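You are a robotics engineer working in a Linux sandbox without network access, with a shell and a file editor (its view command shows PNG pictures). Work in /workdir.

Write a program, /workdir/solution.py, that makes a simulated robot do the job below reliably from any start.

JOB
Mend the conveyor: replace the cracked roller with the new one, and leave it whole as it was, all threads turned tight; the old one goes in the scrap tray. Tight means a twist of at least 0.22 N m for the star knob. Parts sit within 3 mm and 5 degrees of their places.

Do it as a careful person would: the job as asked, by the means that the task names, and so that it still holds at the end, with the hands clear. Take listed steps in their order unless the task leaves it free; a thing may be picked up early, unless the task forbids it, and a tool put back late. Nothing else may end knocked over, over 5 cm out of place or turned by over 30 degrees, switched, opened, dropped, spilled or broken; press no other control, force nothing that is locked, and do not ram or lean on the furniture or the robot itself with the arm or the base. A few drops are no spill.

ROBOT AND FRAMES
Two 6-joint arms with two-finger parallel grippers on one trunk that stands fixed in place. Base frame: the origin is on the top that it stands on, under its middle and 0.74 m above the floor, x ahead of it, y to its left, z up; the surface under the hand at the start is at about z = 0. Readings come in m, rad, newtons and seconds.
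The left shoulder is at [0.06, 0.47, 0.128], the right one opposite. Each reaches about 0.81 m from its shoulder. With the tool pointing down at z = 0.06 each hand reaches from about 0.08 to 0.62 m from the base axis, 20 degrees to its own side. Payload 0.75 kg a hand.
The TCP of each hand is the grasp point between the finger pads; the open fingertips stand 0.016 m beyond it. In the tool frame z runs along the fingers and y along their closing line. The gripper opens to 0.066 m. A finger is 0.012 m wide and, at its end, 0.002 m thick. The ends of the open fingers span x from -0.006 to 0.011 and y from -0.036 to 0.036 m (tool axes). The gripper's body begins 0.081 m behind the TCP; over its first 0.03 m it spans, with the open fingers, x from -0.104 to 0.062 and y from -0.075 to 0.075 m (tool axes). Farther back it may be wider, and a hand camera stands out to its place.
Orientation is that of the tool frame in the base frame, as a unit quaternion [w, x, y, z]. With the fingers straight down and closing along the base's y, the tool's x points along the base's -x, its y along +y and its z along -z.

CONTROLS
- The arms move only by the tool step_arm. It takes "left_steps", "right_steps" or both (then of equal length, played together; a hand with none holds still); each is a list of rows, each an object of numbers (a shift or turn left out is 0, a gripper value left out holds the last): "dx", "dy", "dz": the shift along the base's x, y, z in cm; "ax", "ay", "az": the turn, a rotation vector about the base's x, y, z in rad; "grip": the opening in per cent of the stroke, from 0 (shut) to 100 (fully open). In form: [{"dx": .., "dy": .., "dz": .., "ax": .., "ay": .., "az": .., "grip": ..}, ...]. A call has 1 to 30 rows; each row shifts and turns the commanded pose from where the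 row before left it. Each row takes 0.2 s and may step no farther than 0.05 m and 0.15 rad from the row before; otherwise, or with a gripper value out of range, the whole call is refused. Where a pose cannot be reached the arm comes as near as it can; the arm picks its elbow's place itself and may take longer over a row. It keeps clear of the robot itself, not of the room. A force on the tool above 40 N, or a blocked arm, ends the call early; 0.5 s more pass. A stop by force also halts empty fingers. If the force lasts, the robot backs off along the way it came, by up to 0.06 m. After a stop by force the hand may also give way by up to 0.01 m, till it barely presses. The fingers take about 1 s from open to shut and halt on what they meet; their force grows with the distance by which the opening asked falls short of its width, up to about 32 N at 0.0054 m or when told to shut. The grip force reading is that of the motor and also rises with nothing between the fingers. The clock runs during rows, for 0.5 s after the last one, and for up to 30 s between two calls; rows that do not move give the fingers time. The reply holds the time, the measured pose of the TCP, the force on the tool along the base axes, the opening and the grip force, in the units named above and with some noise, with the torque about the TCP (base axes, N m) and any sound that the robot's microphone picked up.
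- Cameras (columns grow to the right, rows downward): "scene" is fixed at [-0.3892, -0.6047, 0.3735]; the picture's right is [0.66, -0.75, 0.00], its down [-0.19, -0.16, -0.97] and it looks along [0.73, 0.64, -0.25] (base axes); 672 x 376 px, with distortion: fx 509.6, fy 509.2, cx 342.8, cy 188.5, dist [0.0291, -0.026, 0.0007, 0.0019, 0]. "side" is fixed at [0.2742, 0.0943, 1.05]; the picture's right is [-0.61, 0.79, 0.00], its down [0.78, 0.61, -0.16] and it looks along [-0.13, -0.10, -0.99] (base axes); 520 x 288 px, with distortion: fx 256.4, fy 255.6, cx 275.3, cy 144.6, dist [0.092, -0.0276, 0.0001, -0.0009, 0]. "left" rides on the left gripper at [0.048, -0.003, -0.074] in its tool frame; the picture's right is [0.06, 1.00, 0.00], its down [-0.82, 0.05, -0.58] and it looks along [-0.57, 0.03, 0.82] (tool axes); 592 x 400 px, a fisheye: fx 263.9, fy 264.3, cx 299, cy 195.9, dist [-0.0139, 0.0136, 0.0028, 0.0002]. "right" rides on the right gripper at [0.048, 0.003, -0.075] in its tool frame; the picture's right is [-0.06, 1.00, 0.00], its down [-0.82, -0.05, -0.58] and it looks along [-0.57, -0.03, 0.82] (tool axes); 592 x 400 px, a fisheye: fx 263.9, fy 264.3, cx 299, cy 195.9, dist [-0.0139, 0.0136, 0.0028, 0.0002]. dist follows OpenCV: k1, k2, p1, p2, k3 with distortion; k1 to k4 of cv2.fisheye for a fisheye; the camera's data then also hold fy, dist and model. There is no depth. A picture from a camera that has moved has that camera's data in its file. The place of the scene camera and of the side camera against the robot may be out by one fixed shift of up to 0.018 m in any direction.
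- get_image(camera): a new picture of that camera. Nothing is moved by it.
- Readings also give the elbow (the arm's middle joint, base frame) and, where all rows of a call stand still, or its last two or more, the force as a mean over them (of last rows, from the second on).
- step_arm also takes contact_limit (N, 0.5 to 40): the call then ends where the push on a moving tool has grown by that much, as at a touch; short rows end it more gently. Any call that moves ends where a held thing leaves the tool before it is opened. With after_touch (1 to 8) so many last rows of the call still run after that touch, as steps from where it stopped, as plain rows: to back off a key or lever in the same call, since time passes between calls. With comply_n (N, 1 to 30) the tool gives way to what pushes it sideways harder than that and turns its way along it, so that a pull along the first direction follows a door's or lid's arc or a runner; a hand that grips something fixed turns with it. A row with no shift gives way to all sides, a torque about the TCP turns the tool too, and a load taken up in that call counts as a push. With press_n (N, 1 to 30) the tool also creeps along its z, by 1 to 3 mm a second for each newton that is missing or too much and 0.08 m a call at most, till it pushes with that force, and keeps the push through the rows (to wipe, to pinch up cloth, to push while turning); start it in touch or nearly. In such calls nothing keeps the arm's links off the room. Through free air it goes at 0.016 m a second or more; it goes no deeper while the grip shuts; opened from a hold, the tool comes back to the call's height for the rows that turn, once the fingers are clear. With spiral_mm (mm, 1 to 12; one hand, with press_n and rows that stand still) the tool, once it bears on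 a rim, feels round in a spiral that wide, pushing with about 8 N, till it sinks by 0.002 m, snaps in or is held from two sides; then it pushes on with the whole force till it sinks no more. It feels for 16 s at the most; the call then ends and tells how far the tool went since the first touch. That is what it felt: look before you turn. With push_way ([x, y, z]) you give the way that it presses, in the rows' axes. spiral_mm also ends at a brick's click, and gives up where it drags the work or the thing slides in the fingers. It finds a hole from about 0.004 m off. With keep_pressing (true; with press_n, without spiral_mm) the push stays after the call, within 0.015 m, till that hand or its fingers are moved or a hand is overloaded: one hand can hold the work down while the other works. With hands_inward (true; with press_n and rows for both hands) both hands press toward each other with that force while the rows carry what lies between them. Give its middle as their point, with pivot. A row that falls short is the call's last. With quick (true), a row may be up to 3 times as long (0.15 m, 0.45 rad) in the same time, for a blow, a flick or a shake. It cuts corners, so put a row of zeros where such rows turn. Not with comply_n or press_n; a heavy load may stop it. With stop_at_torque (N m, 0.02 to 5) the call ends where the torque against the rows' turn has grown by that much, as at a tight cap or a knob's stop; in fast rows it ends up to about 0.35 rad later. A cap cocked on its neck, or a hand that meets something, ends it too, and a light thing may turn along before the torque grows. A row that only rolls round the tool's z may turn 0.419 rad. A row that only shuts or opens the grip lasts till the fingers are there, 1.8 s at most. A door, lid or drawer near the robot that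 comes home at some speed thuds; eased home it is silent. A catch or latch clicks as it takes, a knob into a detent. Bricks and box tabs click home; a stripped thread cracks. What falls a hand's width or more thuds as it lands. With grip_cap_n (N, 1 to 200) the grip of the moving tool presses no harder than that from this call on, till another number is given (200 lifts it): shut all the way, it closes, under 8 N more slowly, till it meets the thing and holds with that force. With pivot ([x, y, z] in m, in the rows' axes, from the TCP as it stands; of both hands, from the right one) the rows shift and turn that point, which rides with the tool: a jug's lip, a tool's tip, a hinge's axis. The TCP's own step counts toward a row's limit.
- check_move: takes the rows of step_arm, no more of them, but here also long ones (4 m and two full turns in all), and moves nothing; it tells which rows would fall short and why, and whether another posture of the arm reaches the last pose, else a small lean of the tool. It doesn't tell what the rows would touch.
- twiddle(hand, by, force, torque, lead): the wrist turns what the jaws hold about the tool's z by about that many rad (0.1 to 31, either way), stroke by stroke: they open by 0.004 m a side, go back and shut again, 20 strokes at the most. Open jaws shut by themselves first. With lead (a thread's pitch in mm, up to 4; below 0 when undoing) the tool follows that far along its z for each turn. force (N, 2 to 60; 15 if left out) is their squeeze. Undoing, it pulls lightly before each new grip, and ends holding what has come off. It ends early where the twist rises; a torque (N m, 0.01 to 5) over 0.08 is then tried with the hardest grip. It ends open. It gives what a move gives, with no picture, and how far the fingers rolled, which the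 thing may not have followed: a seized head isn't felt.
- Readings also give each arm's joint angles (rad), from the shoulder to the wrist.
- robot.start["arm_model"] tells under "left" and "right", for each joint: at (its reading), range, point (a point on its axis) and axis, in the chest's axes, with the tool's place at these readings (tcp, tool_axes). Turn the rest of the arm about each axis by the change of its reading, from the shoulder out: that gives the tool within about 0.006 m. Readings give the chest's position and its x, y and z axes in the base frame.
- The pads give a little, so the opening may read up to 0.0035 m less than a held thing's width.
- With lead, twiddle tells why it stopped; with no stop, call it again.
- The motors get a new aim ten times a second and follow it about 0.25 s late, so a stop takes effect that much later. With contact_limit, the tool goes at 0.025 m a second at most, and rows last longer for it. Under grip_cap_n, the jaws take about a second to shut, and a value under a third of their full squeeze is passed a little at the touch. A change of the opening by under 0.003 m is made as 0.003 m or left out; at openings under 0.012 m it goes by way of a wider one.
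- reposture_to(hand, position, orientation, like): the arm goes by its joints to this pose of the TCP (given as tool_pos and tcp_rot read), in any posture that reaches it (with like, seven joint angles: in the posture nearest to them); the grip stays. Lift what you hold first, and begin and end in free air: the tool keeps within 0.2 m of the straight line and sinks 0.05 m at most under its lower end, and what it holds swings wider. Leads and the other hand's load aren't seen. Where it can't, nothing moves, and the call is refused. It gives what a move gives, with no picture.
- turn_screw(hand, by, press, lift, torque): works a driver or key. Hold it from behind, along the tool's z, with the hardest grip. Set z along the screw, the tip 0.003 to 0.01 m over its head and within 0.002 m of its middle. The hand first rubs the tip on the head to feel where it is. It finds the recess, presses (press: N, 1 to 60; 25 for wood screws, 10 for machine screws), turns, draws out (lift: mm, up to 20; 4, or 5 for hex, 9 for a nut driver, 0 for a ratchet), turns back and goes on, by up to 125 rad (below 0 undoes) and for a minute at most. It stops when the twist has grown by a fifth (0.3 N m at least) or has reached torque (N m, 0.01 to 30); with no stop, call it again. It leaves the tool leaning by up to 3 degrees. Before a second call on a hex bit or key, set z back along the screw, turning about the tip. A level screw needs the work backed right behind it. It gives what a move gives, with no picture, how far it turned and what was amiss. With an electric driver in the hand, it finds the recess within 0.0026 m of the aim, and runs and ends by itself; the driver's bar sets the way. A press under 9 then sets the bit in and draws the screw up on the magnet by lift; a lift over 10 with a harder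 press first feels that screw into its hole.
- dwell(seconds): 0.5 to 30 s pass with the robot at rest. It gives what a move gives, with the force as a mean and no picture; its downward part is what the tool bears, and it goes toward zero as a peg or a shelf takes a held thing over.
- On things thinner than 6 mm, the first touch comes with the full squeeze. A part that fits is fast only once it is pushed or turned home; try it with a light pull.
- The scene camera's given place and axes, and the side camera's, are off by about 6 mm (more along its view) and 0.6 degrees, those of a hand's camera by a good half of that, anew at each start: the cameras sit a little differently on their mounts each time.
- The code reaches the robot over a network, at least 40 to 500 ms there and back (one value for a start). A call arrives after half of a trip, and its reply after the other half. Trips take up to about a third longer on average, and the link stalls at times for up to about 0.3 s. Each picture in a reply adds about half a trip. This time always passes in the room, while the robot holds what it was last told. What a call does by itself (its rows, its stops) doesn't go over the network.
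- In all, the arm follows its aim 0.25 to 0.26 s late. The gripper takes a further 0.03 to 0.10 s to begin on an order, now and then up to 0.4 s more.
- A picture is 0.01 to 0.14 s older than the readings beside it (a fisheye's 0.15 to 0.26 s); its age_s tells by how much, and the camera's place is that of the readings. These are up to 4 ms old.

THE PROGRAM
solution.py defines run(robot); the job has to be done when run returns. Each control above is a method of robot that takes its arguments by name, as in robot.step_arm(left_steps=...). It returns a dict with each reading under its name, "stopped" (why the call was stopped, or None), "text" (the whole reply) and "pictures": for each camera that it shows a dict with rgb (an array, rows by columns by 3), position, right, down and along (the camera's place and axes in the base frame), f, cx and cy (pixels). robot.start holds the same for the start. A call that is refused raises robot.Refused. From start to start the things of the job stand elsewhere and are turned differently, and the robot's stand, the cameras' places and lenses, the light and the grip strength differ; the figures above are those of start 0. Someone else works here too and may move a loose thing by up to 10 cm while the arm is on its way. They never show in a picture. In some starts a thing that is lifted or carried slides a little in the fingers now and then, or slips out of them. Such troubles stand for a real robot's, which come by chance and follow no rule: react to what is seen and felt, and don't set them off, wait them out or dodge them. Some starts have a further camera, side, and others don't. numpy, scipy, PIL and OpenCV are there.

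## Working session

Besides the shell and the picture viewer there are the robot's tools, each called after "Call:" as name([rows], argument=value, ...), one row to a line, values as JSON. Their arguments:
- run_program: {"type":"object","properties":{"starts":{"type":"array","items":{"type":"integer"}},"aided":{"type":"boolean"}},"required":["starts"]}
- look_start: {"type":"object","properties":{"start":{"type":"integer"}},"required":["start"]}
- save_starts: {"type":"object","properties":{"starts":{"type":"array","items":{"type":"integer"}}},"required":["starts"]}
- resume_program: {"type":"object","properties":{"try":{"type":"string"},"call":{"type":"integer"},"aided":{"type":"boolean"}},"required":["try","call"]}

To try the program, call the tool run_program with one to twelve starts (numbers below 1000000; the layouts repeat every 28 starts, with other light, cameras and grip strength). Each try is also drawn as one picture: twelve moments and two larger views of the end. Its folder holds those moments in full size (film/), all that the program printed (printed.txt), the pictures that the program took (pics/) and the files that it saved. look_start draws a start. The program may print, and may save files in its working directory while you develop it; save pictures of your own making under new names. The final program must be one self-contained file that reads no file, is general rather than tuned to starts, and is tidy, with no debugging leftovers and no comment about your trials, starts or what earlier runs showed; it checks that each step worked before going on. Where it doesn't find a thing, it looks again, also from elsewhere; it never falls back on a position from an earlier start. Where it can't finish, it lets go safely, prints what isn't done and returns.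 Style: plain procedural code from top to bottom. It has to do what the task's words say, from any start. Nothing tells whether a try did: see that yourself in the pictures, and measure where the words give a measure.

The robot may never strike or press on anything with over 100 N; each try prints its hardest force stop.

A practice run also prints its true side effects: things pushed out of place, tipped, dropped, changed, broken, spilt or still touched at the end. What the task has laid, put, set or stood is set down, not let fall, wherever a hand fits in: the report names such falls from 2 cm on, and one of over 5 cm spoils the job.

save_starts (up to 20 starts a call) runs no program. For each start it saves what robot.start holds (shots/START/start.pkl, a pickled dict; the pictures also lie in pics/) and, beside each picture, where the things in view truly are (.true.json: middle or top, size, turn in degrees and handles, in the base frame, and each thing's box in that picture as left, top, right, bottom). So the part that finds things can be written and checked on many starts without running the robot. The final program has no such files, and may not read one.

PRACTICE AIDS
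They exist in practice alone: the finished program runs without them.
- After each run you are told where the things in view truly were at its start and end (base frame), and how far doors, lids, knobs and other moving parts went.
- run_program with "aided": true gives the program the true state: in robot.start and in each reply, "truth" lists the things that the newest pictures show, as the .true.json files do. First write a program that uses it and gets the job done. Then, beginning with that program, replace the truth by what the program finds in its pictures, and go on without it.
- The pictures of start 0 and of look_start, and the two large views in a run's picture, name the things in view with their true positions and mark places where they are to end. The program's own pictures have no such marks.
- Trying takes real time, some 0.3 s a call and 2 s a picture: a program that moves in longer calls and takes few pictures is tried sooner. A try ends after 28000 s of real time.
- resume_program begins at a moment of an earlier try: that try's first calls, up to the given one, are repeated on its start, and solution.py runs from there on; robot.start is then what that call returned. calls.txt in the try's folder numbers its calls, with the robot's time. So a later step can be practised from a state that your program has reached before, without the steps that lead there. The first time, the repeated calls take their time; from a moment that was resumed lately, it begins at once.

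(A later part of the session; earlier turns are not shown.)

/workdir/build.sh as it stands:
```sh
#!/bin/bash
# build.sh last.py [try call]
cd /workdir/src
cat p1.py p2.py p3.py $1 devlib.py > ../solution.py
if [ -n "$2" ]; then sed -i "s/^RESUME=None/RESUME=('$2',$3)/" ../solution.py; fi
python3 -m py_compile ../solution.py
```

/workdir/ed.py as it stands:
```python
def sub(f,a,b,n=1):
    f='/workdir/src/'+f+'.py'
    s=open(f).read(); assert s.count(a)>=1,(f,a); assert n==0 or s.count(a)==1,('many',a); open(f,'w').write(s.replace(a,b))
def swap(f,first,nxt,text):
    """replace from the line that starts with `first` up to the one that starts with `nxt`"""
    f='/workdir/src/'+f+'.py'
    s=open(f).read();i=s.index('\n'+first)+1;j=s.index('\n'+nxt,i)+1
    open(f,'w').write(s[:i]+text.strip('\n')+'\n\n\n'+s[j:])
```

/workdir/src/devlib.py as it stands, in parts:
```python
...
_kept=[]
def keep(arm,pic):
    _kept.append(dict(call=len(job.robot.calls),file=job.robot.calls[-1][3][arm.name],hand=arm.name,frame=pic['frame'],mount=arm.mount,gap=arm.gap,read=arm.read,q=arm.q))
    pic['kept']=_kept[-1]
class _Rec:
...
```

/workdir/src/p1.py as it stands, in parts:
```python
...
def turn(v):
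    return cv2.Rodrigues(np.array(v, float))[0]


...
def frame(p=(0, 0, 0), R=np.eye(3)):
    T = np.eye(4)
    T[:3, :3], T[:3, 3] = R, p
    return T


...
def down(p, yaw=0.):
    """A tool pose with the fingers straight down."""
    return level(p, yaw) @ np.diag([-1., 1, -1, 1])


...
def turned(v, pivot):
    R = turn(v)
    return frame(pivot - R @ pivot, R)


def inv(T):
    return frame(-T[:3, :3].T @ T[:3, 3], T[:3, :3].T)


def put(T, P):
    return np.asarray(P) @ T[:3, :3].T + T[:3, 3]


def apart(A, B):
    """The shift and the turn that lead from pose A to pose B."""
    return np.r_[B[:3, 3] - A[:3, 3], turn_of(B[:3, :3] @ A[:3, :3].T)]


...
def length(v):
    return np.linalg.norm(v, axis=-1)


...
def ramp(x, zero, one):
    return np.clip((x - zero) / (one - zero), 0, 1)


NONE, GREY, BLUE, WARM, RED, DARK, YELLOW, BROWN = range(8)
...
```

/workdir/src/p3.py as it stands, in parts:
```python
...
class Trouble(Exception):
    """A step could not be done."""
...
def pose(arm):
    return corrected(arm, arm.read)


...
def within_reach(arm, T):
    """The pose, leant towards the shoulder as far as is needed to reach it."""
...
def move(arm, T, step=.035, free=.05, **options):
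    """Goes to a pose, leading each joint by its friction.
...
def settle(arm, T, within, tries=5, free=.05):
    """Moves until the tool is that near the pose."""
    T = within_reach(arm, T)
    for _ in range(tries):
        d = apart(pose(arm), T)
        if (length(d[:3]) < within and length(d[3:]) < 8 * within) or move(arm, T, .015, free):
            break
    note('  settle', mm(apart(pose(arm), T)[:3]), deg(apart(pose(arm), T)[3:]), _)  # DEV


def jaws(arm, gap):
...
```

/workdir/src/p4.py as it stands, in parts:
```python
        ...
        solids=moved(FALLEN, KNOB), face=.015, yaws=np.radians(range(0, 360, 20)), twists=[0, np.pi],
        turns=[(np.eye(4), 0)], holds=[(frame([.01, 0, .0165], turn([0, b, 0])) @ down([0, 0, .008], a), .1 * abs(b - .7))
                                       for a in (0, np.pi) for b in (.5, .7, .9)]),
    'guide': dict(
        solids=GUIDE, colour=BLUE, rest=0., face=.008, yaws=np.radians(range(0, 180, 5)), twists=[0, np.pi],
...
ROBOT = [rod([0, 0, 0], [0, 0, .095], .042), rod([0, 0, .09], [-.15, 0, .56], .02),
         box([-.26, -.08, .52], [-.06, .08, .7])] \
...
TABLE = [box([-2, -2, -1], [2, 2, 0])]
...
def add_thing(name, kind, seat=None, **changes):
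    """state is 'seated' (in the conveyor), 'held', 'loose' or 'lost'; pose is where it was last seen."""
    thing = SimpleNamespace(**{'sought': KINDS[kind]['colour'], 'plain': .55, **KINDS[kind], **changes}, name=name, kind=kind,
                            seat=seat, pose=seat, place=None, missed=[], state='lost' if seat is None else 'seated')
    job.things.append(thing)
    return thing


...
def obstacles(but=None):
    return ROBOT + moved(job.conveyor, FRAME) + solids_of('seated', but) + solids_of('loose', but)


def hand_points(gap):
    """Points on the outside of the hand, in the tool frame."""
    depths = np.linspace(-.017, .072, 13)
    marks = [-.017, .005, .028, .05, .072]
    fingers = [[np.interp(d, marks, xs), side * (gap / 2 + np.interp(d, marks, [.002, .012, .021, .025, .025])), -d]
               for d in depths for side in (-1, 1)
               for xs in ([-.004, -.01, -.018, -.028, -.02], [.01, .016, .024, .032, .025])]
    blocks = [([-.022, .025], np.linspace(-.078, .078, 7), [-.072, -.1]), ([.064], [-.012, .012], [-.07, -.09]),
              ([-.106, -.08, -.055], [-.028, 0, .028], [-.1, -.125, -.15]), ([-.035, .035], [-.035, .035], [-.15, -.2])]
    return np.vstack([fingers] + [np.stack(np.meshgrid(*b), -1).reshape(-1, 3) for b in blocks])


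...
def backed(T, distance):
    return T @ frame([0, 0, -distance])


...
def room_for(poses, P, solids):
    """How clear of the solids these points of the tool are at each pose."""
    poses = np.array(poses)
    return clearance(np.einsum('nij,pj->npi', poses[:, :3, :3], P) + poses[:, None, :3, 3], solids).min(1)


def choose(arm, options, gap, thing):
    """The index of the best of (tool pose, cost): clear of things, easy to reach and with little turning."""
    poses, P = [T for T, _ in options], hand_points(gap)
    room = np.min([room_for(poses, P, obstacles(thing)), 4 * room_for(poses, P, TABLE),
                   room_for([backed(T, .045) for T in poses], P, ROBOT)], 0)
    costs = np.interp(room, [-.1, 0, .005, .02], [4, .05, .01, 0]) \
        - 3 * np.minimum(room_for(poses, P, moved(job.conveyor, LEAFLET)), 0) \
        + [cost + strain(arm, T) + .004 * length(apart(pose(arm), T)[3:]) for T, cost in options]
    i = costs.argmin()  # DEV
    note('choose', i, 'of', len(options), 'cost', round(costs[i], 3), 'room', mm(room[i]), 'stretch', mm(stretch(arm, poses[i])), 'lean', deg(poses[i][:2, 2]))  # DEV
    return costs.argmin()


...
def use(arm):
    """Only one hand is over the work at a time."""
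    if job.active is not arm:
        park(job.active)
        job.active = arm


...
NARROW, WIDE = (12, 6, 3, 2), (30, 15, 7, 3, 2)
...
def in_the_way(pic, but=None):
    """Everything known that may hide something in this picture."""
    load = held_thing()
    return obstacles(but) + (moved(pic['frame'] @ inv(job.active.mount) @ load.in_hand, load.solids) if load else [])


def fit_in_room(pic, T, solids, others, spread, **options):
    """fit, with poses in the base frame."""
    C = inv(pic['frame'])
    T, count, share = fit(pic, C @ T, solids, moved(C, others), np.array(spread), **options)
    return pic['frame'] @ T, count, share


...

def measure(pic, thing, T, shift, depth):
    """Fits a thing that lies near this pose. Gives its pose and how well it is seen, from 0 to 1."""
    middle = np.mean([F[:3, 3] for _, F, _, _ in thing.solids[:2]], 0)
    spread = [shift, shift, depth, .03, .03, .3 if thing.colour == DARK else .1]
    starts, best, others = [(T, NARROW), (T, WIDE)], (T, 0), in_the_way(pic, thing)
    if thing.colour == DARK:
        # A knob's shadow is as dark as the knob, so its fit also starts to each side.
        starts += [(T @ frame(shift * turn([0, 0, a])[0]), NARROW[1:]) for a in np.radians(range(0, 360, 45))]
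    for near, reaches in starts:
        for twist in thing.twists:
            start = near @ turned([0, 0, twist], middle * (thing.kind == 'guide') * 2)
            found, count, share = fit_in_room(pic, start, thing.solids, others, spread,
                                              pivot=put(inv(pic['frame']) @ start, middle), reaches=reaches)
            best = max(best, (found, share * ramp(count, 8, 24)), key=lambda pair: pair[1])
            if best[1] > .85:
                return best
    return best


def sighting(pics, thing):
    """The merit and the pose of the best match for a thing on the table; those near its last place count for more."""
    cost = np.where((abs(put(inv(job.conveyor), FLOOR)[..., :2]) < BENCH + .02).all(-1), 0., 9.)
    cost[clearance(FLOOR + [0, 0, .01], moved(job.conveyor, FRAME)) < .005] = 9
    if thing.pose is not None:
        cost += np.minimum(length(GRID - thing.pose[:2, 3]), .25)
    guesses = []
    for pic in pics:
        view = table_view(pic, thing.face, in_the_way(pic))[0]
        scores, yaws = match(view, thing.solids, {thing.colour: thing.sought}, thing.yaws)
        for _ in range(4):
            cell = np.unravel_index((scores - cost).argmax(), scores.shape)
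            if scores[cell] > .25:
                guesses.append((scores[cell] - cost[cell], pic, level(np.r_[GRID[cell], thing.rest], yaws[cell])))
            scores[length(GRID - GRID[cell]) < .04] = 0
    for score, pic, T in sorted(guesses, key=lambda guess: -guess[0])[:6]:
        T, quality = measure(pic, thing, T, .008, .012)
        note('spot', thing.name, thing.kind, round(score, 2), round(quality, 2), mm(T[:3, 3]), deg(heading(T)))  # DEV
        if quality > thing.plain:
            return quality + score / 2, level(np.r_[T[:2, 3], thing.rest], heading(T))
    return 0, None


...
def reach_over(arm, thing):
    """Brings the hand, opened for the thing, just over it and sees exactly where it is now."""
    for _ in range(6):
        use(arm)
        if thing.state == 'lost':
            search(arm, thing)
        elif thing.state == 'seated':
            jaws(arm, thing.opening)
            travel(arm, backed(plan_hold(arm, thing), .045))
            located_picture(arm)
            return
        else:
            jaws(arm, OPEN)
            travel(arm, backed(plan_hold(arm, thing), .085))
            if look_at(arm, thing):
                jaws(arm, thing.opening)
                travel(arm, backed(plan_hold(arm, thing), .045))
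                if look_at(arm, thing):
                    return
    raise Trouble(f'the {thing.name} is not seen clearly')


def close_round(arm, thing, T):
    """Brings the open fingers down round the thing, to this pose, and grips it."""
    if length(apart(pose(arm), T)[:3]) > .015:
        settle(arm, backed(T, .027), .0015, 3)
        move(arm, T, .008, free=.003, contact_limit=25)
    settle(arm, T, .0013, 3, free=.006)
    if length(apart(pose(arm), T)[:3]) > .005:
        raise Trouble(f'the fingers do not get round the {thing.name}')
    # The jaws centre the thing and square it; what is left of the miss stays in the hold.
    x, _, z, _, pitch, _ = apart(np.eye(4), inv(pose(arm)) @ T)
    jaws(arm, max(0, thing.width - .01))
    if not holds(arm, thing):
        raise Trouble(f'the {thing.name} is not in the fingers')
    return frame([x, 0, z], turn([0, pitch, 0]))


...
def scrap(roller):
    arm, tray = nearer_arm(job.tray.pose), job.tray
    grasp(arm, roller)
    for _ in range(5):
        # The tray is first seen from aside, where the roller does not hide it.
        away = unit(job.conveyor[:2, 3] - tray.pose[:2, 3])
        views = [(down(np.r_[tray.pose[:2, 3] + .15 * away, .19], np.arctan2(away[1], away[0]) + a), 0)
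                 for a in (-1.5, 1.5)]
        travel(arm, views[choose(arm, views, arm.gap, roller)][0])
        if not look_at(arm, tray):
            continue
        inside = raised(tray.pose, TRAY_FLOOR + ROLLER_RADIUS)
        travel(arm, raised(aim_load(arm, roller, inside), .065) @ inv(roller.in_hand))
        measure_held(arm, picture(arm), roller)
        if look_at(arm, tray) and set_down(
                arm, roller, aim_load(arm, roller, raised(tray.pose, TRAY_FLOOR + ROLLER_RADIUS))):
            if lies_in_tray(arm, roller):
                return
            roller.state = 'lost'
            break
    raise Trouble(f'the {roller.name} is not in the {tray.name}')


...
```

```bash
cd /workdir && cat > e.py <<'E'
from ed import *
swap('p4','def measure(','def sighting(','''
def measure(pic, thing, T, shift, depth):
    """Fits a thing that lies near this pose. Gives its pose and how well it is seen, from 0 to 1."""
    middle = np.mean([F[:3, 3] for _, F, _, _ in thing.solids[:2]], 0)
    spread = [shift, shift, depth, .03, .03, .3 if thing.colour == DARK else .1]
    best = T, 0
    for reaches in (NARROW, WIDE):
        for twist in thing.twists:
            start = T @ turned([0, 0, twist], middle * (thing.kind == 'guide') * 2)
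            found, count, share = fit_in_room(pic, start, thing.solids, in_the_way(pic, thing), spread,
                                              pivot=put(inv(pic['frame']) @ start, middle), reaches=reaches)
            best = max(best, (found, share * ramp(count, 8, 24)), key=lambda pair: pair[1])
            if best[1] > .85:
                return best
    return best
''')
sub('p4',"'plain': .55, ","")
sub('p4',"thing.plain","SEEN")
sub('p4',"scores[cell] > .25","scores[cell] > .2")
sub('p4',"key=lambda guess: -guess[0])[:6]","key=lambda guess: -guess[0])[:8]")
sub('p4','''    room = np.min([room_for(poses, P, obstacles(thing)), 4 * room_for(poses, P, TABLE),
                   room_for([backed(T, .045) for T in poses], P, ROBOT)], 0)
''','''    room = np.min([room_for([backed(T, d) for T in poses], P, obstacles(thing)) for d in (0, .045)]
                  + [4 * room_for(poses, P, TABLE)], 0)
''')
sub('p4','''    blocks = [([-.022, .025], np.linspace(-.078, .078, 7), [-.072, -.1]), ([.064], [-.012, .012], [-.07, -.09]),
              ([-.106, -.08, -.055], [-.028, 0, .028], [-.1, -.125, -.15]), ([-.035, .035], [-.035, .035], [-.15, -.2])]
''','''    blocks = [([-.022, 0, .025], np.linspace(-.078, .078, 9), [-.072, -.1]),
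              ([.044, .066], [-.018, 0, .018], [-.065, -.09]), ([-.035, .035], [-.035, .035], [-.15, -.2]),
              ([-.106, -.08, -.055], [-.028, 0, .028], [-.1, -.125, -.15])]
''')
sub('p4','''        turns=[(np.eye(4), 0)], holds=[(frame([.01, 0, .0165], turn([0, b, 0])) @ down([0, 0, .008], a), .1 * abs(b - .7))
                                       for a in (0, np.pi) for b in (.5, .7, .9)]),
''','''        turns=[(np.eye(4), 0)], holds=[(frame([.01, 0, .0165], turn([0, b, 0])) @ down([0, 0, .008], a), .1 * (.5 - b))
                                       for a in (0, np.pi) for b in (.2, .35, .5)]),
''')
sub('p3','''    """Moves until the tool is that near the pose."""
    T = within_reach(arm, T)
    for _ in range(tries):
        d = apart(pose(arm), T)
        if (length(d[:3]) < within and length(d[3:]) < 8 * within) or move(arm, T, .015, free):
            break
''','''    """Moves until the tool is that near the pose."""
    T = within_reach(arm, T)
    for _ in range(tries):
        d = apart(pose(arm), T)
        if length(d[:3]) < within and length(d[3:]) < 8 * within:
            break
        if move(arm, T, .015, free):
            raise Trouble(f'the {arm.name} hand has met something')
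''')
sub('p4','''    settle(arm, T, .0013, 3, free=.006)
    if length''','''    for within in (.0013, .003):
        settle(arm, T, within, 3 if within < .002 else 2, free=.006)
    if length''')
sub('p4','''    for within in (.0013, .003):
        settle(arm, T, within, 3 if within < .002 else 2, free=.006)
''','''    settle(arm, T, .0013, 3, free=.006)
    settle(arm, T, .004, 2, free=.006)
''')
sub('p4','''    for _ in range(6):
        use(arm)''','''    for _ in range(5):
        use(arm)''')
sub('devlib','''def keep(arm,pic):
''','''def keep(arm,pic):
    assert len(_kept)<110,'too many pictures'
''')
E
python3 e.py; grep -n "def close_round" -A18 src/p4.py
```

```text
485:def close_round(arm, thing, T):
486-    """Brings the open fingers down round the thing, to this pose, and grips it."""
487-    if length(apart(pose(arm), T)[:3]) > .015:
488-        settle(arm, backed(T, .027), .0015, 3)
489-        move(arm, T, .008, free=.003, contact_limit=25)
490-    settle(arm, T, .0013, 3, free=.006)
491-    settle(arm, T, .004, 2, free=.006)
492-    if length(apart(pose(arm), T)[:3]) > .005:
493-        raise Trouble(f'the fingers do not get round the {thing.name}')
494-    # The jaws centre the thing and square it; what is left of the miss stays in the hold.
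495-    x, _, z, _, pitch, _ = apart(np.eye(4), inv(pose(arm)) @ T)
496-    jaws(arm, max(0, thing.width - .01))
497-    if not holds(arm, thing):
498-        raise Trouble(f'the {thing.name} is not in the fingers')
499-    return frame([x, 0, z], turn([0, pitch, 0]))
500-
501-
502-def lift(arm, height):
503-    move(arm, raised(pose(arm), height), .008, free=.003)
```

```bash
cd /workdir && cat > e.py <<'E'
from ed import *
sub('p4','''        turns=[(np.eye(4), 0)], holds=[(frame([.01, 0, .0165], turn([0, b, 0])) @ down([0, 0, .008], a), .1 * (.5 - b))
                                       for a in (0, np.pi) for b in (.2, .35, .5)]),
''','''        turns=[(np.eye(4), 0)], holds=[(frame([.01, 0, .0165], turn([0, b, 0])) @ down([0, 0, .008], a), 0)
                                       for a in (0, np.pi) for b in (.65, .5)]),
''')
E
python3 e.py; ./build.sh p4.py; cp -r src old/src_028
```

```text
(no output)
```

Call:
run_program(starts=[128,112,113,120,121,122,124,125,130,132,134,137], aided=true)

```text
start 128: the program ran to its end; ended at 929 s after 515 calls; force stops 0; side effects: none; picture: runs/028_start128/film.png
truly, at the start (base frame, m): yellow roller middle [0.18, 0.02, 0.046], turned -90.0 degrees; yellow roller middle [0.18, -0.04, 0.046], turned -90.0 degrees; new roller middle [0.21, -0.415, 0.016], turned -120.0 degrees; yellow roller middle [0.18, -0.16, 0.046], turned -90.0 degrees; side guide middle [0.25, -0.07, 0.063], turned -90.0 degrees; side guide middle [0.11, -0.07, 0.063], turned 90.0 degrees; star knob middle [0.252, -0.071, 0.075], turned -90.0 degrees; star knob middle [0.108, -0.071, 0.075], turned -90.0 degrees; cracked roller middle [0.18, -0.1, 0.046], turned -90.0 degrees; scrap top [0.168, 0.19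, 0.004], turned -91.0 degrees; leaflet middle [0.452, -0.081, 0.133], turned -88.0 degrees; scrap tray middle [0.168, 0.19, 0.018], turned -91.0 degrees
truly, at the end (base frame, m): yellow roller middle [0.18, 0.02, 0.046], turned -90.0 degrees; yellow roller middle [0.18, -0.04, 0.046], turned -90.0 degrees; new roller middle [0.18, -0.1, 0.045], turned -90.0 degrees; yellow roller middle [0.18, -0.16, 0.046], turned -90.0 degrees; side guide middle [0.25, -0.07, 0.063], turned -90.0 degrees; side guide middle [0.11, -0.069, 0.063], turned 90.0 degrees; star knob middle [0.252, -0.071, 0.075], turned -83.0 degrees; star knob middle [0.109, -0.071, 0.075], turned -31.0 degrees; cracked roller middle [0.169, 0.186, 0.02], turned 180.0 degrees; scrap top [0.168, 0.19, 0.004], turned -91.0 degrees; scrap tray middle [0.168, 0.19, 0.018], turned -91.0 degrees; leaflet middle [0.452, -0.081, 0.133], turned -88.0 degrees
The conveyor is mended.
real 1283 cpu 50 pics 49

start 112: the program ran to its end; ended at 917 s after 502 calls; force stops 0; side effects: none; picture: runs/028_start112/film.png
truly, at the start (base frame, m): yellow roller middle [0.23, 0.07, 0.046], turned -90.0 degrees; yellow roller middle [0.23, 0.01, 0.046], turned -90.0 degrees; new roller middle [0.205, -0.339, 0.016], turned -60.0 degrees; yellow roller middle [0.23, -0.11, 0.046], turned -90.0 degrees; side guide middle [0.3, -0.02, 0.063], turned -90.0 degrees; side guide middle [0.16, -0.02, 0.063], turned 90.0 degrees; star knob middle [0.302, -0.021, 0.075], turned -90.0 degrees; star knob middle [0.158, -0.021, 0.075], turned -90.0 degrees; cracked roller middle [0.23, -0.05, 0.046], turned -90.0 degrees; scrap top [0.359, 0.293, 0.004], turned -60.0 degrees; leaflet middle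 [0.523, -0.06, 0.133], turned -90.0 degrees; scrap tray middle [0.359, 0.293, 0.018], turned -60.0 degrees
truly, at the end (base frame, m): yellow roller middle [0.23, 0.07, 0.046], turned -90.0 degrees; yellow roller middle [0.23, 0.01, 0.046], turned -90.0 degrees; new roller middle [0.23, -0.05, 0.046], turned -90.0 degrees; yellow roller middle [0.23, -0.11, 0.046], turned -90.0 degrees; side guide middle [0.3, -0.02, 0.063], turned -90.0 degrees; side guide middle [0.16, -0.02, 0.063], turned 90.0 degrees; star knob middle [0.303, -0.019, 0.075], turned 58.0 degrees; star knob middle [0.158, -0.021, 0.075], turned -85.0 degrees; cracked roller middle [0.363, 0.294, 0.02], turned 30.0 degrees; scrap top [0.36, 0.293, 0.004], turned -60.0 degrees; scrap tray middle [0.36, 0.293, 0.018], turned -60.0 degrees; leaflet middle [0.523, -0.06, 0.133], turned -90.0 degrees
The conveyor is mended.
real 1278 cpu 46 pics 44

start 113: the program ran to its end; ended at 826 s after 496 calls; force stops 0; side effects: none; picture: runs/028_start113/film.png
truly, at the start (base frame, m): yellow roller middle [0.28, -0.03, 0.046], turned -90.0 degrees; yellow roller middle [0.28, -0.09, 0.046], turned -90.0 degrees; new roller middle [0.416, -0.327, 0.016], turned -156.0 degrees; yellow roller middle [0.28, -0.21, 0.046], turned -90.0 degrees; side guide middle [0.35, -0.12, 0.063], turned -90.0 degrees; side guide middle [0.21, -0.12, 0.063], turned 90.0 degrees; star knob middle [0.352, -0.121, 0.075], turned -90.0 degrees; star knob middle [0.208, -0.121, 0.075], turned -90.0 degrees; cracked roller middle [0.28, -0.15, 0.046], turned -90.0 degrees; scrap top [0.237, 0.168, 0.004], turned -59.0 degrees; scrap tray middle [0.237, 0.168, 0.018], turned -59.0 degrees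; leaflet middle [0.601, -0.091, 0.133], turned -90.0 degrees
truly, at the end (base frame, m): yellow roller middle [0.28, -0.03, 0.046], turned -90.0 degrees; yellow roller middle [0.28, -0.09, 0.046], turned -90.0 degrees; new roller middle [0.28, -0.15, 0.045], turned -90.0 degrees; yellow roller middle [0.28, -0.21, 0.046], turned -90.0 degrees; side guide middle [0.35, -0.12, 0.063], turned -90.0 degrees; side guide middle [0.21, -0.12, 0.063], turned 90.0 degrees; star knob middle [0.353, -0.12, 0.075], turned -12.0 degrees; star knob middle [0.209, -0.12, 0.075], turned -16.0 degrees; cracked roller middle [0.242, 0.164, 0.02], turned -149.0 degrees; scrap top [0.237, 0.168, 0.004], turned -59.0 degrees; scrap tray middle [0.237, 0.168, 0.018], turned -59.0 degrees; leaflet middle [0.601, -0.091, 0.133], turned -90.0 degrees
The conveyor is mended.
real 1166 cpu 47 pics 47

start 120: the program ran to its end; ended at 864 s after 459 calls; force stops 0; side effects: none; picture: runs/028_start120/film.png
truly, at the start (base frame, m): yellow roller middle [0.28, 0.17, 0.046], turned -90.0 degrees; yellow roller middle [0.28, 0.11, 0.046], turned -90.0 degrees; new roller middle [0.36, -0.102, 0.016], turned -106.0 degrees; yellow roller middle [0.28, -0.01, 0.046], turned -90.0 degrees; side guide middle [0.35, 0.08, 0.063], turned -90.0 degrees; side guide middle [0.21, 0.08, 0.063], turned 90.0 degrees; star knob middle [0.352, 0.079, 0.075], turned -90.0 degrees; star knob middle [0.208, 0.079, 0.075], turned -90.0 degrees; cracked roller middle [0.28, 0.05, 0.046], turned -90.0 degrees; scrap top [0.251, 0.401, 0.004], turned -97.0 degrees; leaflet middle [0.548, 0.124, 0.133], turned -91.0 degrees; scrap tray middle [0.251, 0.401, 0.018], turned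 -97.0 degrees
truly, at the end (base frame, m): yellow roller middle [0.28, 0.17, 0.046], turned -90.0 degrees; yellow roller middle [0.28, 0.11, 0.046], turned -90.0 degrees; new roller middle [0.28, 0.05, 0.045], turned -90.0 degrees; yellow roller middle [0.28, -0.01, 0.046], turned -90.0 degrees; side guide middle [0.35, 0.08, 0.063], turned -90.0 degrees; side guide middle [0.21, 0.08, 0.063], turned 90.0 degrees; star knob middle [0.351, 0.081, 0.075], turned 132.0 degrees; star knob middle [0.209, 0.08, 0.075], turned -12.0 degrees; cracked roller middle [0.251, 0.4, 0.02], turned -7.0 degrees; scrap top [0.251, 0.401, 0.004], turned -97.0 degrees; scrap tray middle [0.251, 0.401, 0.018], turned -97.0 degrees; leaflet middle [0.548, 0.124, 0.133], turned -91.0 degrees
The conveyor is mended.
real 1224 cpu 46 pics 44

start 121: the program ran to its end; ended at 823 s after 482 calls; force stops 0; side effects: none; picture: runs/028_start121/film.png
truly, at the start (base frame, m): yellow roller middle [0.33, 0.02, 0.046], turned -90.0 degrees; yellow roller middle [0.33, -0.04, 0.046], turned -90.0 degrees; new roller middle [0.351, -0.376, 0.016], turned -135.0 degrees; yellow roller middle [0.33, -0.16, 0.046], turned -90.0 degrees; side guide middle [0.4, -0.07, 0.063], turned -90.0 degrees; side guide middle [0.26, -0.07, 0.063], turned 90.0 degrees; star knob middle [0.402, -0.071, 0.075], turned -90.0 degrees; star knob middle [0.258, -0.071, 0.075], turned -90.0 degrees; cracked roller middle [0.33, -0.1, 0.046], turned -90.0 degrees; scrap top [0.28, 0.232, 0.004], turned -86.0 degrees; scrap tray middle [0.28, 0.232, 0.018], turned -86.0 degrees; leaflet middle [0.607, -0.16, 0.133], turned -84.0 degrees
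truly, at the end (base frame, m): yellow roller middle [0.33, 0.02, 0.046], turned -90.0 degrees; yellow roller middle [0.33, -0.04, 0.046], turned -90.0 degrees; new roller middle [0.33, -0.1, 0.045], turned -90.0 degrees; yellow roller middle [0.33, -0.16, 0.046], turned -90.0 degrees; side guide middle [0.4, -0.07, 0.063], turned -90.0 degrees; side guide middle [0.26, -0.069, 0.063], turned 90.0 degrees; star knob middle [0.402, -0.071, 0.075], turned -98.0 degrees; star knob middle [0.259, -0.07, 0.075], turned -13.0 degrees; cracked roller middle [0.28, 0.23, 0.02], turned 3.0 degrees; scrap top [0.28, 0.232, 0.004], turned -86.0 degrees; scrap tray middle [0.28, 0.232, 0.018], turned -86.0 degrees; leaflet middle [0.607, -0.16, 0.133], turned -84.0 degrees
The conveyor is mended.
real 1153 cpu 48 pics 47

start 122: the program ran to its end; ended at 727 s after 421 calls; force stops 0; side effects: none; picture: runs/028_start122/film.png
truly, at the start (base frame, m): yellow roller middle [0.28, 0.02, 0.046], turned -90.0 degrees; yellow roller middle [0.28, -0.04, 0.046], turned -90.0 degrees; new roller middle [0.43, -0.138, 0.016], turned -180.0 degrees; yellow roller middle [0.28, -0.16, 0.046], turned -90.0 degrees; side guide middle [0.35, -0.07, 0.063], turned -90.0 degrees; side guide middle [0.21, -0.07, 0.063], turned 90.0 degrees; star knob middle [0.352, -0.071, 0.075], turned -90.0 degrees; star knob middle [0.208, -0.071, 0.075], turned -90.0 degrees; cracked roller middle [0.28, -0.1, 0.046], turned -90.0 degrees; scrap top [0.343, 0.256, 0.004], turned -99.0 degrees; leaflet middle [0.59, -0.107, 0.133], turned -87.0 degrees; scrap tray middle [0.343, 0.256, 0.018], turned -99.0 degrees
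truly, at the end (base frame, m): yellow roller middle [0.28, 0.02, 0.046], turned -90.0 degrees; yellow roller middle [0.28, -0.04, 0.046], turned -90.0 degrees; new roller middle [0.281, -0.1, 0.045], turned 90.0 degrees; yellow roller middle [0.28, -0.16, 0.046], turned -90.0 degrees; side guide middle [0.35, -0.07, 0.063], turned -90.0 degrees; side guide middle [0.161, -0.128, 0.013], turned 87.0 degrees; star knob middle [0.366, -0.267, 0.021], turned -71.0 degrees; star knob middle [0.038, -0.185, 0.021], turned -13.0 degrees; cracked roller middle [0.348, 0.259, 0.02], turned 171.0 degrees; scrap top [0.343, 0.256, 0.004], turned -99.0 degrees; scrap tray middle [0.343, 0.256, 0.018], turned -99.0 degrees; leaflet middle [0.59, -0.107, 0.133], turned -87.0 degrees
Given up: the fingers do not get round the near guide. Not done: put in near guide, put on far knob, put on near knob
real 964 cpu 45 pics 42

start 124: the program ran to its end; ended at 778 s after 499 calls; force stops 0; side effects: none; picture: runs/028_start124/film.png
truly, at the start (base frame, m): yellow roller middle [0.33, -0.03, 0.046], turned -90.0 degrees; yellow roller middle [0.33, -0.09, 0.046], turned -90.0 degrees; new roller middle [0.483, -0.194, 0.016], turned -3.0 degrees; yellow roller middle [0.33, -0.21, 0.046], turned -90.0 degrees; side guide middle [0.4, -0.12, 0.063], turned -90.0 degrees; side guide middle [0.26, -0.12, 0.063], turned 90.0 degrees; star knob middle [0.402, -0.121, 0.075], turned -90.0 degrees; star knob middle [0.258, -0.121, 0.075], turned -90.0 degrees; cracked roller middle [0.33, -0.15, 0.046], turned -90.0 degrees; scrap top [0.303, 0.165, 0.004], turned -80.0 degrees; scrap tray middle [0.303, 0.165, 0.018], turned -80.0 degrees; leaflet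 middle [0.632, -0.198, 0.133], turned -91.0 degrees
truly, at the end (base frame, m): yellow roller middle [0.33, -0.03, 0.046], turned -90.0 degrees; yellow roller middle [0.331, -0.09, 0.046], turned -90.0 degrees; new roller middle [0.33, -0.15, 0.045], turned -90.0 degrees; yellow roller middle [0.33, -0.21, 0.046], turned -90.0 degrees; side guide middle [0.4, -0.119, 0.063], turned -90.0 degrees; side guide middle [0.261, -0.12, 0.063], turned 90.0 degrees; star knob middle [0.403, -0.12, 0.075], turned -14.0 degrees; star knob middle [0.259, -0.12, 0.075], turned -12.0 degrees; cracked roller middle [0.306, 0.162, 0.02], turned -170.0 degrees; scrap top [0.303, 0.165, 0.004], turned -80.0 degrees; scrap tray middle [0.303, 0.165, 0.018], turned -80.0 degrees; leaflet middle [0.632, -0.198, 0.133], turned -91.0 degrees
The conveyor is mended.
real 1138 cpu 49 pics 45

start 125: the program ran to its end; ended at 790 s after 463 calls; force stops 0; side effects: none; picture: runs/028_start125/film.png
truly, at the start (base frame, m): yellow roller middle [0.28, 0.07, 0.046], turned -90.0 degrees; yellow roller middle [0.28, 0.01, 0.046], turned -90.0 degrees; new roller middle [0.299, -0.187, 0.016], turned 75.0 degrees; yellow roller middle [0.28, -0.11, 0.046], turned -90.0 degrees; side guide middle [0.35, -0.02, 0.063], turned -90.0 degrees; side guide middle [0.21, -0.02, 0.063], turned 90.0 degrees; star knob middle [0.352, -0.021, 0.075], turned -90.0 degrees; star knob middle [0.208, -0.021, 0.075], turned -90.0 degrees; cracked roller middle [0.28, -0.05, 0.046], turned -90.0 degrees; scrap top [0.364, 0.227, 0.004], turned -95.0 degrees; scrap tray middle [0.364, 0.227, 0.018], turned -95.0 degrees; leaflet middle [0.564, 0.004, 0.133], turned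 -95.0 degrees
truly, at the end (base frame, m): yellow roller middle [0.28, 0.07, 0.046], turned -90.0 degrees; yellow roller middle [0.28, 0.01, 0.046], turned -90.0 degrees; new roller middle [0.281, -0.05, 0.045], turned 90.0 degrees; yellow roller middle [0.28, -0.11, 0.046], turned -90.0 degrees; side guide middle [0.35, -0.019, 0.063], turned -90.0 degrees; side guide middle [0.21, -0.02, 0.063], turned 90.0 degrees; star knob middle [0.352, -0.021, 0.075], turned -100.0 degrees; star knob middle [0.209, -0.02, 0.075], turned -13.0 degrees; cracked roller middle [0.383, 0.228, 0.02], turned 176.0 degrees; scrap top [0.364, 0.227, 0.004], turned -95.0 degrees; scrap tray middle [0.364, 0.227, 0.018], turned -95.0 degrees
The conveyor is mended.
real 1119 cpu 46 pics 44

start 130: the program ran to its end; ended at 860 s after 471 calls; force stops 0; side effects: none; picture: runs/028_start130/film.png
truly, at the start (base frame, m): yellow roller middle [0.28, 0.07, 0.046], turned -90.0 degrees; yellow roller middle [0.28, 0.01, 0.046], turned -90.0 degrees; new roller middle [0.106, -0.281, 0.016], turned 122.0 degrees; yellow roller middle [0.28, -0.11, 0.046], turned -90.0 degrees; side guide middle [0.35, -0.02, 0.063], turned -90.0 degrees; side guide middle [0.21, -0.02, 0.063], turned 90.0 degrees; star knob middle [0.352, -0.021, 0.075], turned -90.0 degrees; star knob middle [0.208, -0.021, 0.075], turned -90.0 degrees; cracked roller middle [0.28, -0.05, 0.046], turned -90.0 degrees; scrap top [0.4, 0.228, 0.004], turned -61.0 degrees; scrap tray middle [0.4, 0.228, 0.018], turned -61.0 degrees; leaflet middle [0.564, -0.163, 0.133], turned -83.0 degrees
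truly, at the end (base frame, m): yellow roller middle [0.28, 0.07, 0.046], turned -90.0 degrees; yellow roller middle [0.28, 0.01, 0.046], turned -90.0 degrees; new roller middle [0.28, -0.05, 0.046], turned 90.0 degrees; yellow roller middle [0.28, -0.11, 0.046], turned -90.0 degrees; side guide middle [0.35, -0.02, 0.063], turned -90.0 degrees; side guide middle [0.21, -0.02, 0.063], turned 90.0 degrees; star knob middle [0.352, -0.021, 0.075], turned -87.0 degrees; star knob middle [0.207, -0.021, 0.075], turned -155.0 degrees; cracked roller middle [0.404, 0.224, 0.02], turned -151.0 degrees; scrap top [0.4, 0.228, 0.004], turned -61.0 degrees; scrap tray middle [0.4, 0.228, 0.018], turned -61.0 degrees; leaflet middle [0.564, -0.163, 0.133], turned -83.0 degrees
The conveyor is mended.
real 1224 cpu 47 pics 44

start 132: the program ran to its end; ended at 901 s after 477 calls; force stops 0; side effects: none; picture: runs/028_start132/film.png
truly, at the start (base frame, m): yellow roller middle [0.18, 0.12, 0.046], turned -90.0 degrees; yellow roller middle [0.18, 0.06, 0.046], turned -90.0 degrees; new roller middle [0.186, -0.28, 0.016], turned -65.0 degrees; yellow roller middle [0.18, -0.06, 0.046], turned -90.0 degrees; side guide middle [0.25, 0.03, 0.063], turned -90.0 degrees; side guide middle [0.11, 0.03, 0.063], turned 90.0 degrees; star knob middle [0.252, 0.029, 0.075], turned -90.0 degrees; star knob middle [0.108, 0.029, 0.075], turned -90.0 degrees; cracked roller middle [0.18, 0.0, 0.046], turned -90.0 degrees; scrap top [0.343, 0.298, 0.004], turned -62.0 degrees; leaflet middle [0.444, -0.074, 0.133], turned -75.0 degrees; scrap tray middle [0.343, 0.298, 0.018], turned -62.0 degrees
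truly, at the end (base frame, m): yellow roller middle [0.18, 0.12, 0.046], turned -90.0 degrees; yellow roller middle [0.18, 0.06, 0.046], turned -90.0 degrees; new roller middle [0.18, 0.0, 0.045], turned -90.0 degrees; yellow roller middle [0.18, -0.06, 0.046], turned -90.0 degrees; side guide middle [0.25, 0.03, 0.063], turned -90.0 degrees; side guide middle [0.11, 0.03, 0.063], turned 90.0 degrees; star knob middle [0.251, 0.031, 0.075], turned 131.0 degrees; star knob middle [0.109, 0.03, 0.075], turned 19.0 degrees; cracked roller middle [0.342, 0.298, 0.02], turned 29.0 degrees; scrap top [0.343, 0.298, 0.004], turned -62.0 degrees; scrap tray middle [0.343, 0.298, 0.018], turned -62.0 degrees; leaflet middle [0.444, -0.074, 0.133], turned -75.0 degrees
The conveyor is mended.
real 1222 cpu 48 pics 44

start 134: the program ran to its end; ended at 744 s after 464 calls; force stops 0; side effects: none; picture: runs/028_start134/film.png
truly, at the start (base frame, m): yellow roller middle [0.23, 0.12, 0.046], turned -90.0 degrees; yellow roller middle [0.23, 0.06, 0.046], turned -90.0 degrees; new roller middle [0.255, -0.327, 0.016], turned 111.0 degrees; yellow roller middle [0.23, -0.06, 0.046], turned -90.0 degrees; side guide middle [0.3, 0.03, 0.063], turned -90.0 degrees; side guide middle [0.16, 0.03, 0.063], turned 90.0 degrees; star knob middle [0.302, 0.029, 0.075], turned -90.0 degrees; star knob middle [0.158, 0.029, 0.075], turned -90.0 degrees; cracked roller middle [0.23, 0.0, 0.046], turned -90.0 degrees; scrap top [0.259, 0.353, 0.004], turned -65.0 degrees; leaflet middle [0.476, -0.061, 0.133], turned -93.0 degrees; scrap tray middle [0.259, 0.353, 0.018], turned -65.0 degrees
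truly, at the end (base frame, m): yellow roller middle [0.23, 0.12, 0.046], turned -90.0 degrees; yellow roller middle [0.23, 0.06, 0.046], turned -90.0 degrees; new roller middle [0.23, 0.0, 0.045], turned 90.0 degrees; yellow roller middle [0.23, -0.06, 0.046], turned -90.0 degrees; side guide middle [0.3, 0.029, 0.063], turned -90.0 degrees; side guide middle [0.16, 0.03, 0.063], turned 90.0 degrees; star knob middle [0.301, 0.031, 0.075], turned 130.0 degrees; star knob middle [0.157, 0.03, 0.075], turned 172.0 degrees; cracked roller middle [0.258, 0.351, 0.02], turned -155.0 degrees; scrap top [0.259, 0.353, 0.004], turned -65.0 degrees; scrap tray middle [0.259, 0.353, 0.018], turned -65.0 degrees; leaflet middle [0.476, -0.061, 0.133], turned -93.0 degrees
The conveyor is mended.
real 1106 cpu 46 pics 44

start 137: the program ran to its end; ended at 833 s after 487 calls; force stops 0; side effects: none; picture: runs/028_start137/film.png
truly, at the start (base frame, m): yellow roller middle [0.33, 0.07, 0.046], turned -90.0 degrees; yellow roller middle [0.33, 0.01, 0.046], turned -90.0 degrees; new roller middle [0.119, -0.168, 0.016], turned 13.0 degrees; yellow roller middle [0.33, -0.11, 0.046], turned -90.0 degrees; side guide middle [0.4, -0.02, 0.063], turned -90.0 degrees; side guide middle [0.26, -0.02, 0.063], turned 90.0 degrees; star knob middle [0.402, -0.021, 0.075], turned -90.0 degrees; star knob middle [0.258, -0.021, 0.075], turned -90.0 degrees; cracked roller middle [0.33, -0.05, 0.046], turned -90.0 degrees; scrap top [0.288, 0.217, 0.004], turned -64.0 degrees; scrap tray middle [0.288, 0.217, 0.018], turned -64.0 degrees; leaflet middle [0.559, -0.132, 0.133], turned -96.0 degrees
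truly, at the end (base frame, m): yellow roller middle [0.33, 0.07, 0.046], turned -90.0 degrees; yellow roller middle [0.33, 0.01, 0.046], turned -90.0 degrees; new roller middle [0.33, -0.05, 0.045], turned 90.0 degrees; yellow roller middle [0.33, -0.11, 0.046], turned -90.0 degrees; side guide middle [0.4, -0.02, 0.063], turned -90.0 degrees; side guide middle [0.26, -0.019, 0.063], turned 90.0 degrees; star knob middle [0.403, -0.019, 0.075], turned 59.0 degrees; star knob middle [0.259, -0.02, 0.075], turned -15.0 degrees; cracked roller middle [0.286, 0.217, 0.02], turned -154.0 degrees; scrap top [0.288, 0.217, 0.004], turned -64.0 degrees; scrap tray middle [0.288, 0.217, 0.018], turned -64.0 degrees; leaflet middle [0.559, -0.132, 0.133], turned -96.0 degrees
The conveyor is mended.
real 1167 cpu 46 pics 44
```

```bash
cd /workdir; cat > tt.sh <<'E'
#!/bin/bash
for r in runs/$1_*; do echo == $r; awk '$1>36' $r/o.txt | grep -E "TROUBLE|FAILED|FELT|PLACE|SHORT|REFUSED|SOUND| spot .* (0\.[5-9][0-9]*|1.0) \[|in seat|STOP.*(force on|blocked|left the)" | cut -c1-150 | head -${2:-14}; done
E
chmod +x tt.sh; ./tt.sh 028; sed -n '/===== put_in near guide/,$p' runs/028_start122/o.txt | head -42 | cut -c1-170
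```

```text
== runs/028_start112
== runs/028_start113
263 450.4 STOP stopped in row 4 (right hand): the held thing left the tool; the commanded pose is now the measured one [-0.5  1.  -2.8] -0.03
264 451.3 TROUBLE the far guide has left the fingers
270 460.3 spot far guide guide 0.86 1.0 [58.7, -177.1, -1.9] 90.7
== runs/028_start120
== runs/028_start121
286 479.5 STOP stopped in row 4 (right hand): the held thing left the tool; the commanded pose is now the measured one [ 0.4  0.  -3. ] 0.03
287 480.4 TROUBLE the near guide has left the fingers
293 489.5 spot near guide guide 0.94 1.0 [212.9, -168.3, -1.1] -84.6
== runs/028_start122
316 567.1 STOP stopped in row 5 (right hand): the held thing left the tool; the commanded pose is now the measured one [-0.2 -0.8 -1.3] 0.01
317 568.1 TROUBLE the near guide has left the fingers
323 577.8 in seat? near guide 0 [0.0, 0.0, 4.0] [0.0, 0.0, 0.0]
323 577.8 spot near guide guide 0.84 0.98 [178.9, -131.6, -1.7] -92.3
338 600.0 TROUBLE the fingers do not get round the near guide
357 624.6 TROUBLE the fingers do not get round the near guide
377 655.2 TROUBLE the fingers do not get round the near guide
397 686.2 TROUBLE the fingers do not get round the near guide
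416 715.7 TROUBLE the fingers do not get round the near guide
== runs/028_start124
196 340.5 TROUBLE the fingers do not get round the cracked roller
== runs/028_start125
== runs/028_start128
231 437.4 TROUBLE the fingers do not get round the new roller
249 465.5 TROUBLE the fingers do not get round the new roller
467 819.3 home FELT near knob 0.0 [-0.0, -0.6, 0.0]
== runs/028_start130
== runs/028_start132
== runs/028_start134
== runs/028_start137
318 531.9 home FELT near guide -0.5 [-0.5, -0.2, -0.5]
297 539.7 ===== put_in near guide
297 539.7 choose 1 of 2 cost 0.039 room 1.4 stretch 346.6 lean [0.0, 0.0]
298 541.4 travel right cost 0.0 [[336.4, -57.4, 126.6], [168.2, -158.5, 114.0]]
301 545.1 locate right 192 0.9 [-0.4, 1.3, -1.0] [0.6, -1.3, 0.7] at [-116.4, -85.7, 113.0] roll -0.4
301 545.1 look near guide 0.98 [0.5, -0.5, 0.1] [-0.3, -1.0, -0.4] True
302 547.5 choose 1 of 2 cost 0.044 room 0.8 stretch 347.3 lean [0.0, 0.0]
303 548.5 travel right cost 0.0 [[166.5, -159.7, 110.4], [168.8, -159.0, 90.0]]
306 550.9 look near guide 0.98 [-0.4, 0.0, 0.1] [-0.3, -1.2, -0.0] False
306 550.9 choose 1 of 2 cost 0.041 room 1.2 stretch 347.2 lean [0.0, 0.0]
307 553.1   settle [0.0, -0.6, -0.5] [0.1, -0.1, -0.1] 1
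311 559.2   settle [1.0, -1.2, -1.7] [-0.4, -0.1, -0.1] 2
311 559.2   settle [1.0, -1.2, -1.7] [-0.4, -0.1, -0.1] 0
312 560.5 grasped near guide 3.3 33.4
313 562.2 choose 0 of 1 cost 0.043 room 0.9 stretch 470.0 lean [-0.0, 0.4]
314 563.2 travel right cost 0.2 [[169.3, -158.5, 105.0], [225.1, -59.4, 121.7]]
316 567.1 STOP stopped in row 5 (right hand): the held thing left the tool; the commanded pose is now the measured one [-0.2 -0.8 -1.3] 0.01
317 568.1 TROUBLE the near guide has left the fingers
317 568.1 ===== put_in near guide
320 573.2 choose 4 of 9 cost 0.006 room 87.6 stretch 475.0 lean [0.0, 0.0]
321 574.2 travel right cost 0.0 [[215.0, -81.7, 169.4], [214.8, -95.5, 170.0]]
323 577.8 locate right 406 0.96 [0.1, 0.8, -1.7] [0.8, -1.6, 1.1] at [-67.8, -23.3, 168.6] roll 1.2
323 577.8 in seat? near guide 0 [0.0, 0.0, 4.0] [0.0, 0.0, 0.0]
323 577.8 spot near guide guide 0.84 0.98 [178.9, -131.6, -1.7] -92.3
323 577.8 choose 1 of 2 cost 0.372 room -8.0 stretch 387.5 lean [0.0, 0.0]
324 580.6 travel right cost 0.0 [[214.9, -96.2, 168.6], [179.4, -119.6, 114.0]]
326 584.2 locate right 267 0.93 [-0.8, 1.1, -1.5] [0.8, -1.6, 0.8] at [-103.0, -46.2, 115.2] roll -0.3
326 584.2 look near guide 0.98 [-0.3, -0.6, 0.1] [-0.3, -1.5, -0.4] True
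327 586.3 choose 1 of 2 cost 0.359 room -7.8 stretch 387.2 lean [0.0, 0.0]
328 587.4 travel right cost 0.0 [[179.6, -119.3, 115.7], [179.1, -120.2, 90.0]]
331 589.8 locate right 113 0.9 [-0.8, 0.9, -1.9] [0.6, -1.4, 0.9] at [-104.5, -46.9, 74.8] roll -0.3
331 589.8 look near guide 0.99 [-0.9, -0.6, 0.1] [-0.4, -1.6, 0.0] True
331 589.8 choose 1 of 2 cost 0.323 room -6.9 stretch 385.8 lean [0.0, 0.0]
332 591.9   settle [1.2, -0.1, 0.8] [0.2, 0.1, -0.0] 1
336 597.5   settle [10.1, -4.5, -2.4] [-0.6, -0.1, -1.3] 2
338 600.0   settle [10.3, -4.5, -2.4] [-0.6, -0.1, -1.4] 1
338 600.0 TROUBLE the fingers do not get round the near guide
338 600.0 ===== put_in near guide
341 604.9 choose 1 of 2 cost 0.423 room -6.9 stretch 385.8 lean [0.0, 0.0]
342 605.9 travel right cost 0.0 [[166.6, -113.9, 90.0], [178.2, -120.8, 114.3]]
345 608.4 locate right 255 0.94 [-0.5, 1.3, -1.5] [0.7, -1.4, 1.0] at [-107.2, -46.3, 115.1] roll -0.3
345 608.4 look near guide 0.97 [-0.1, 0.5, 0.1] [-0.1, -1.3, 0.3] True
346 610.7 choose 1 of 2 cost 0.416 room -6.7 stretch 386.0 lean [0.0, 0.0]
```

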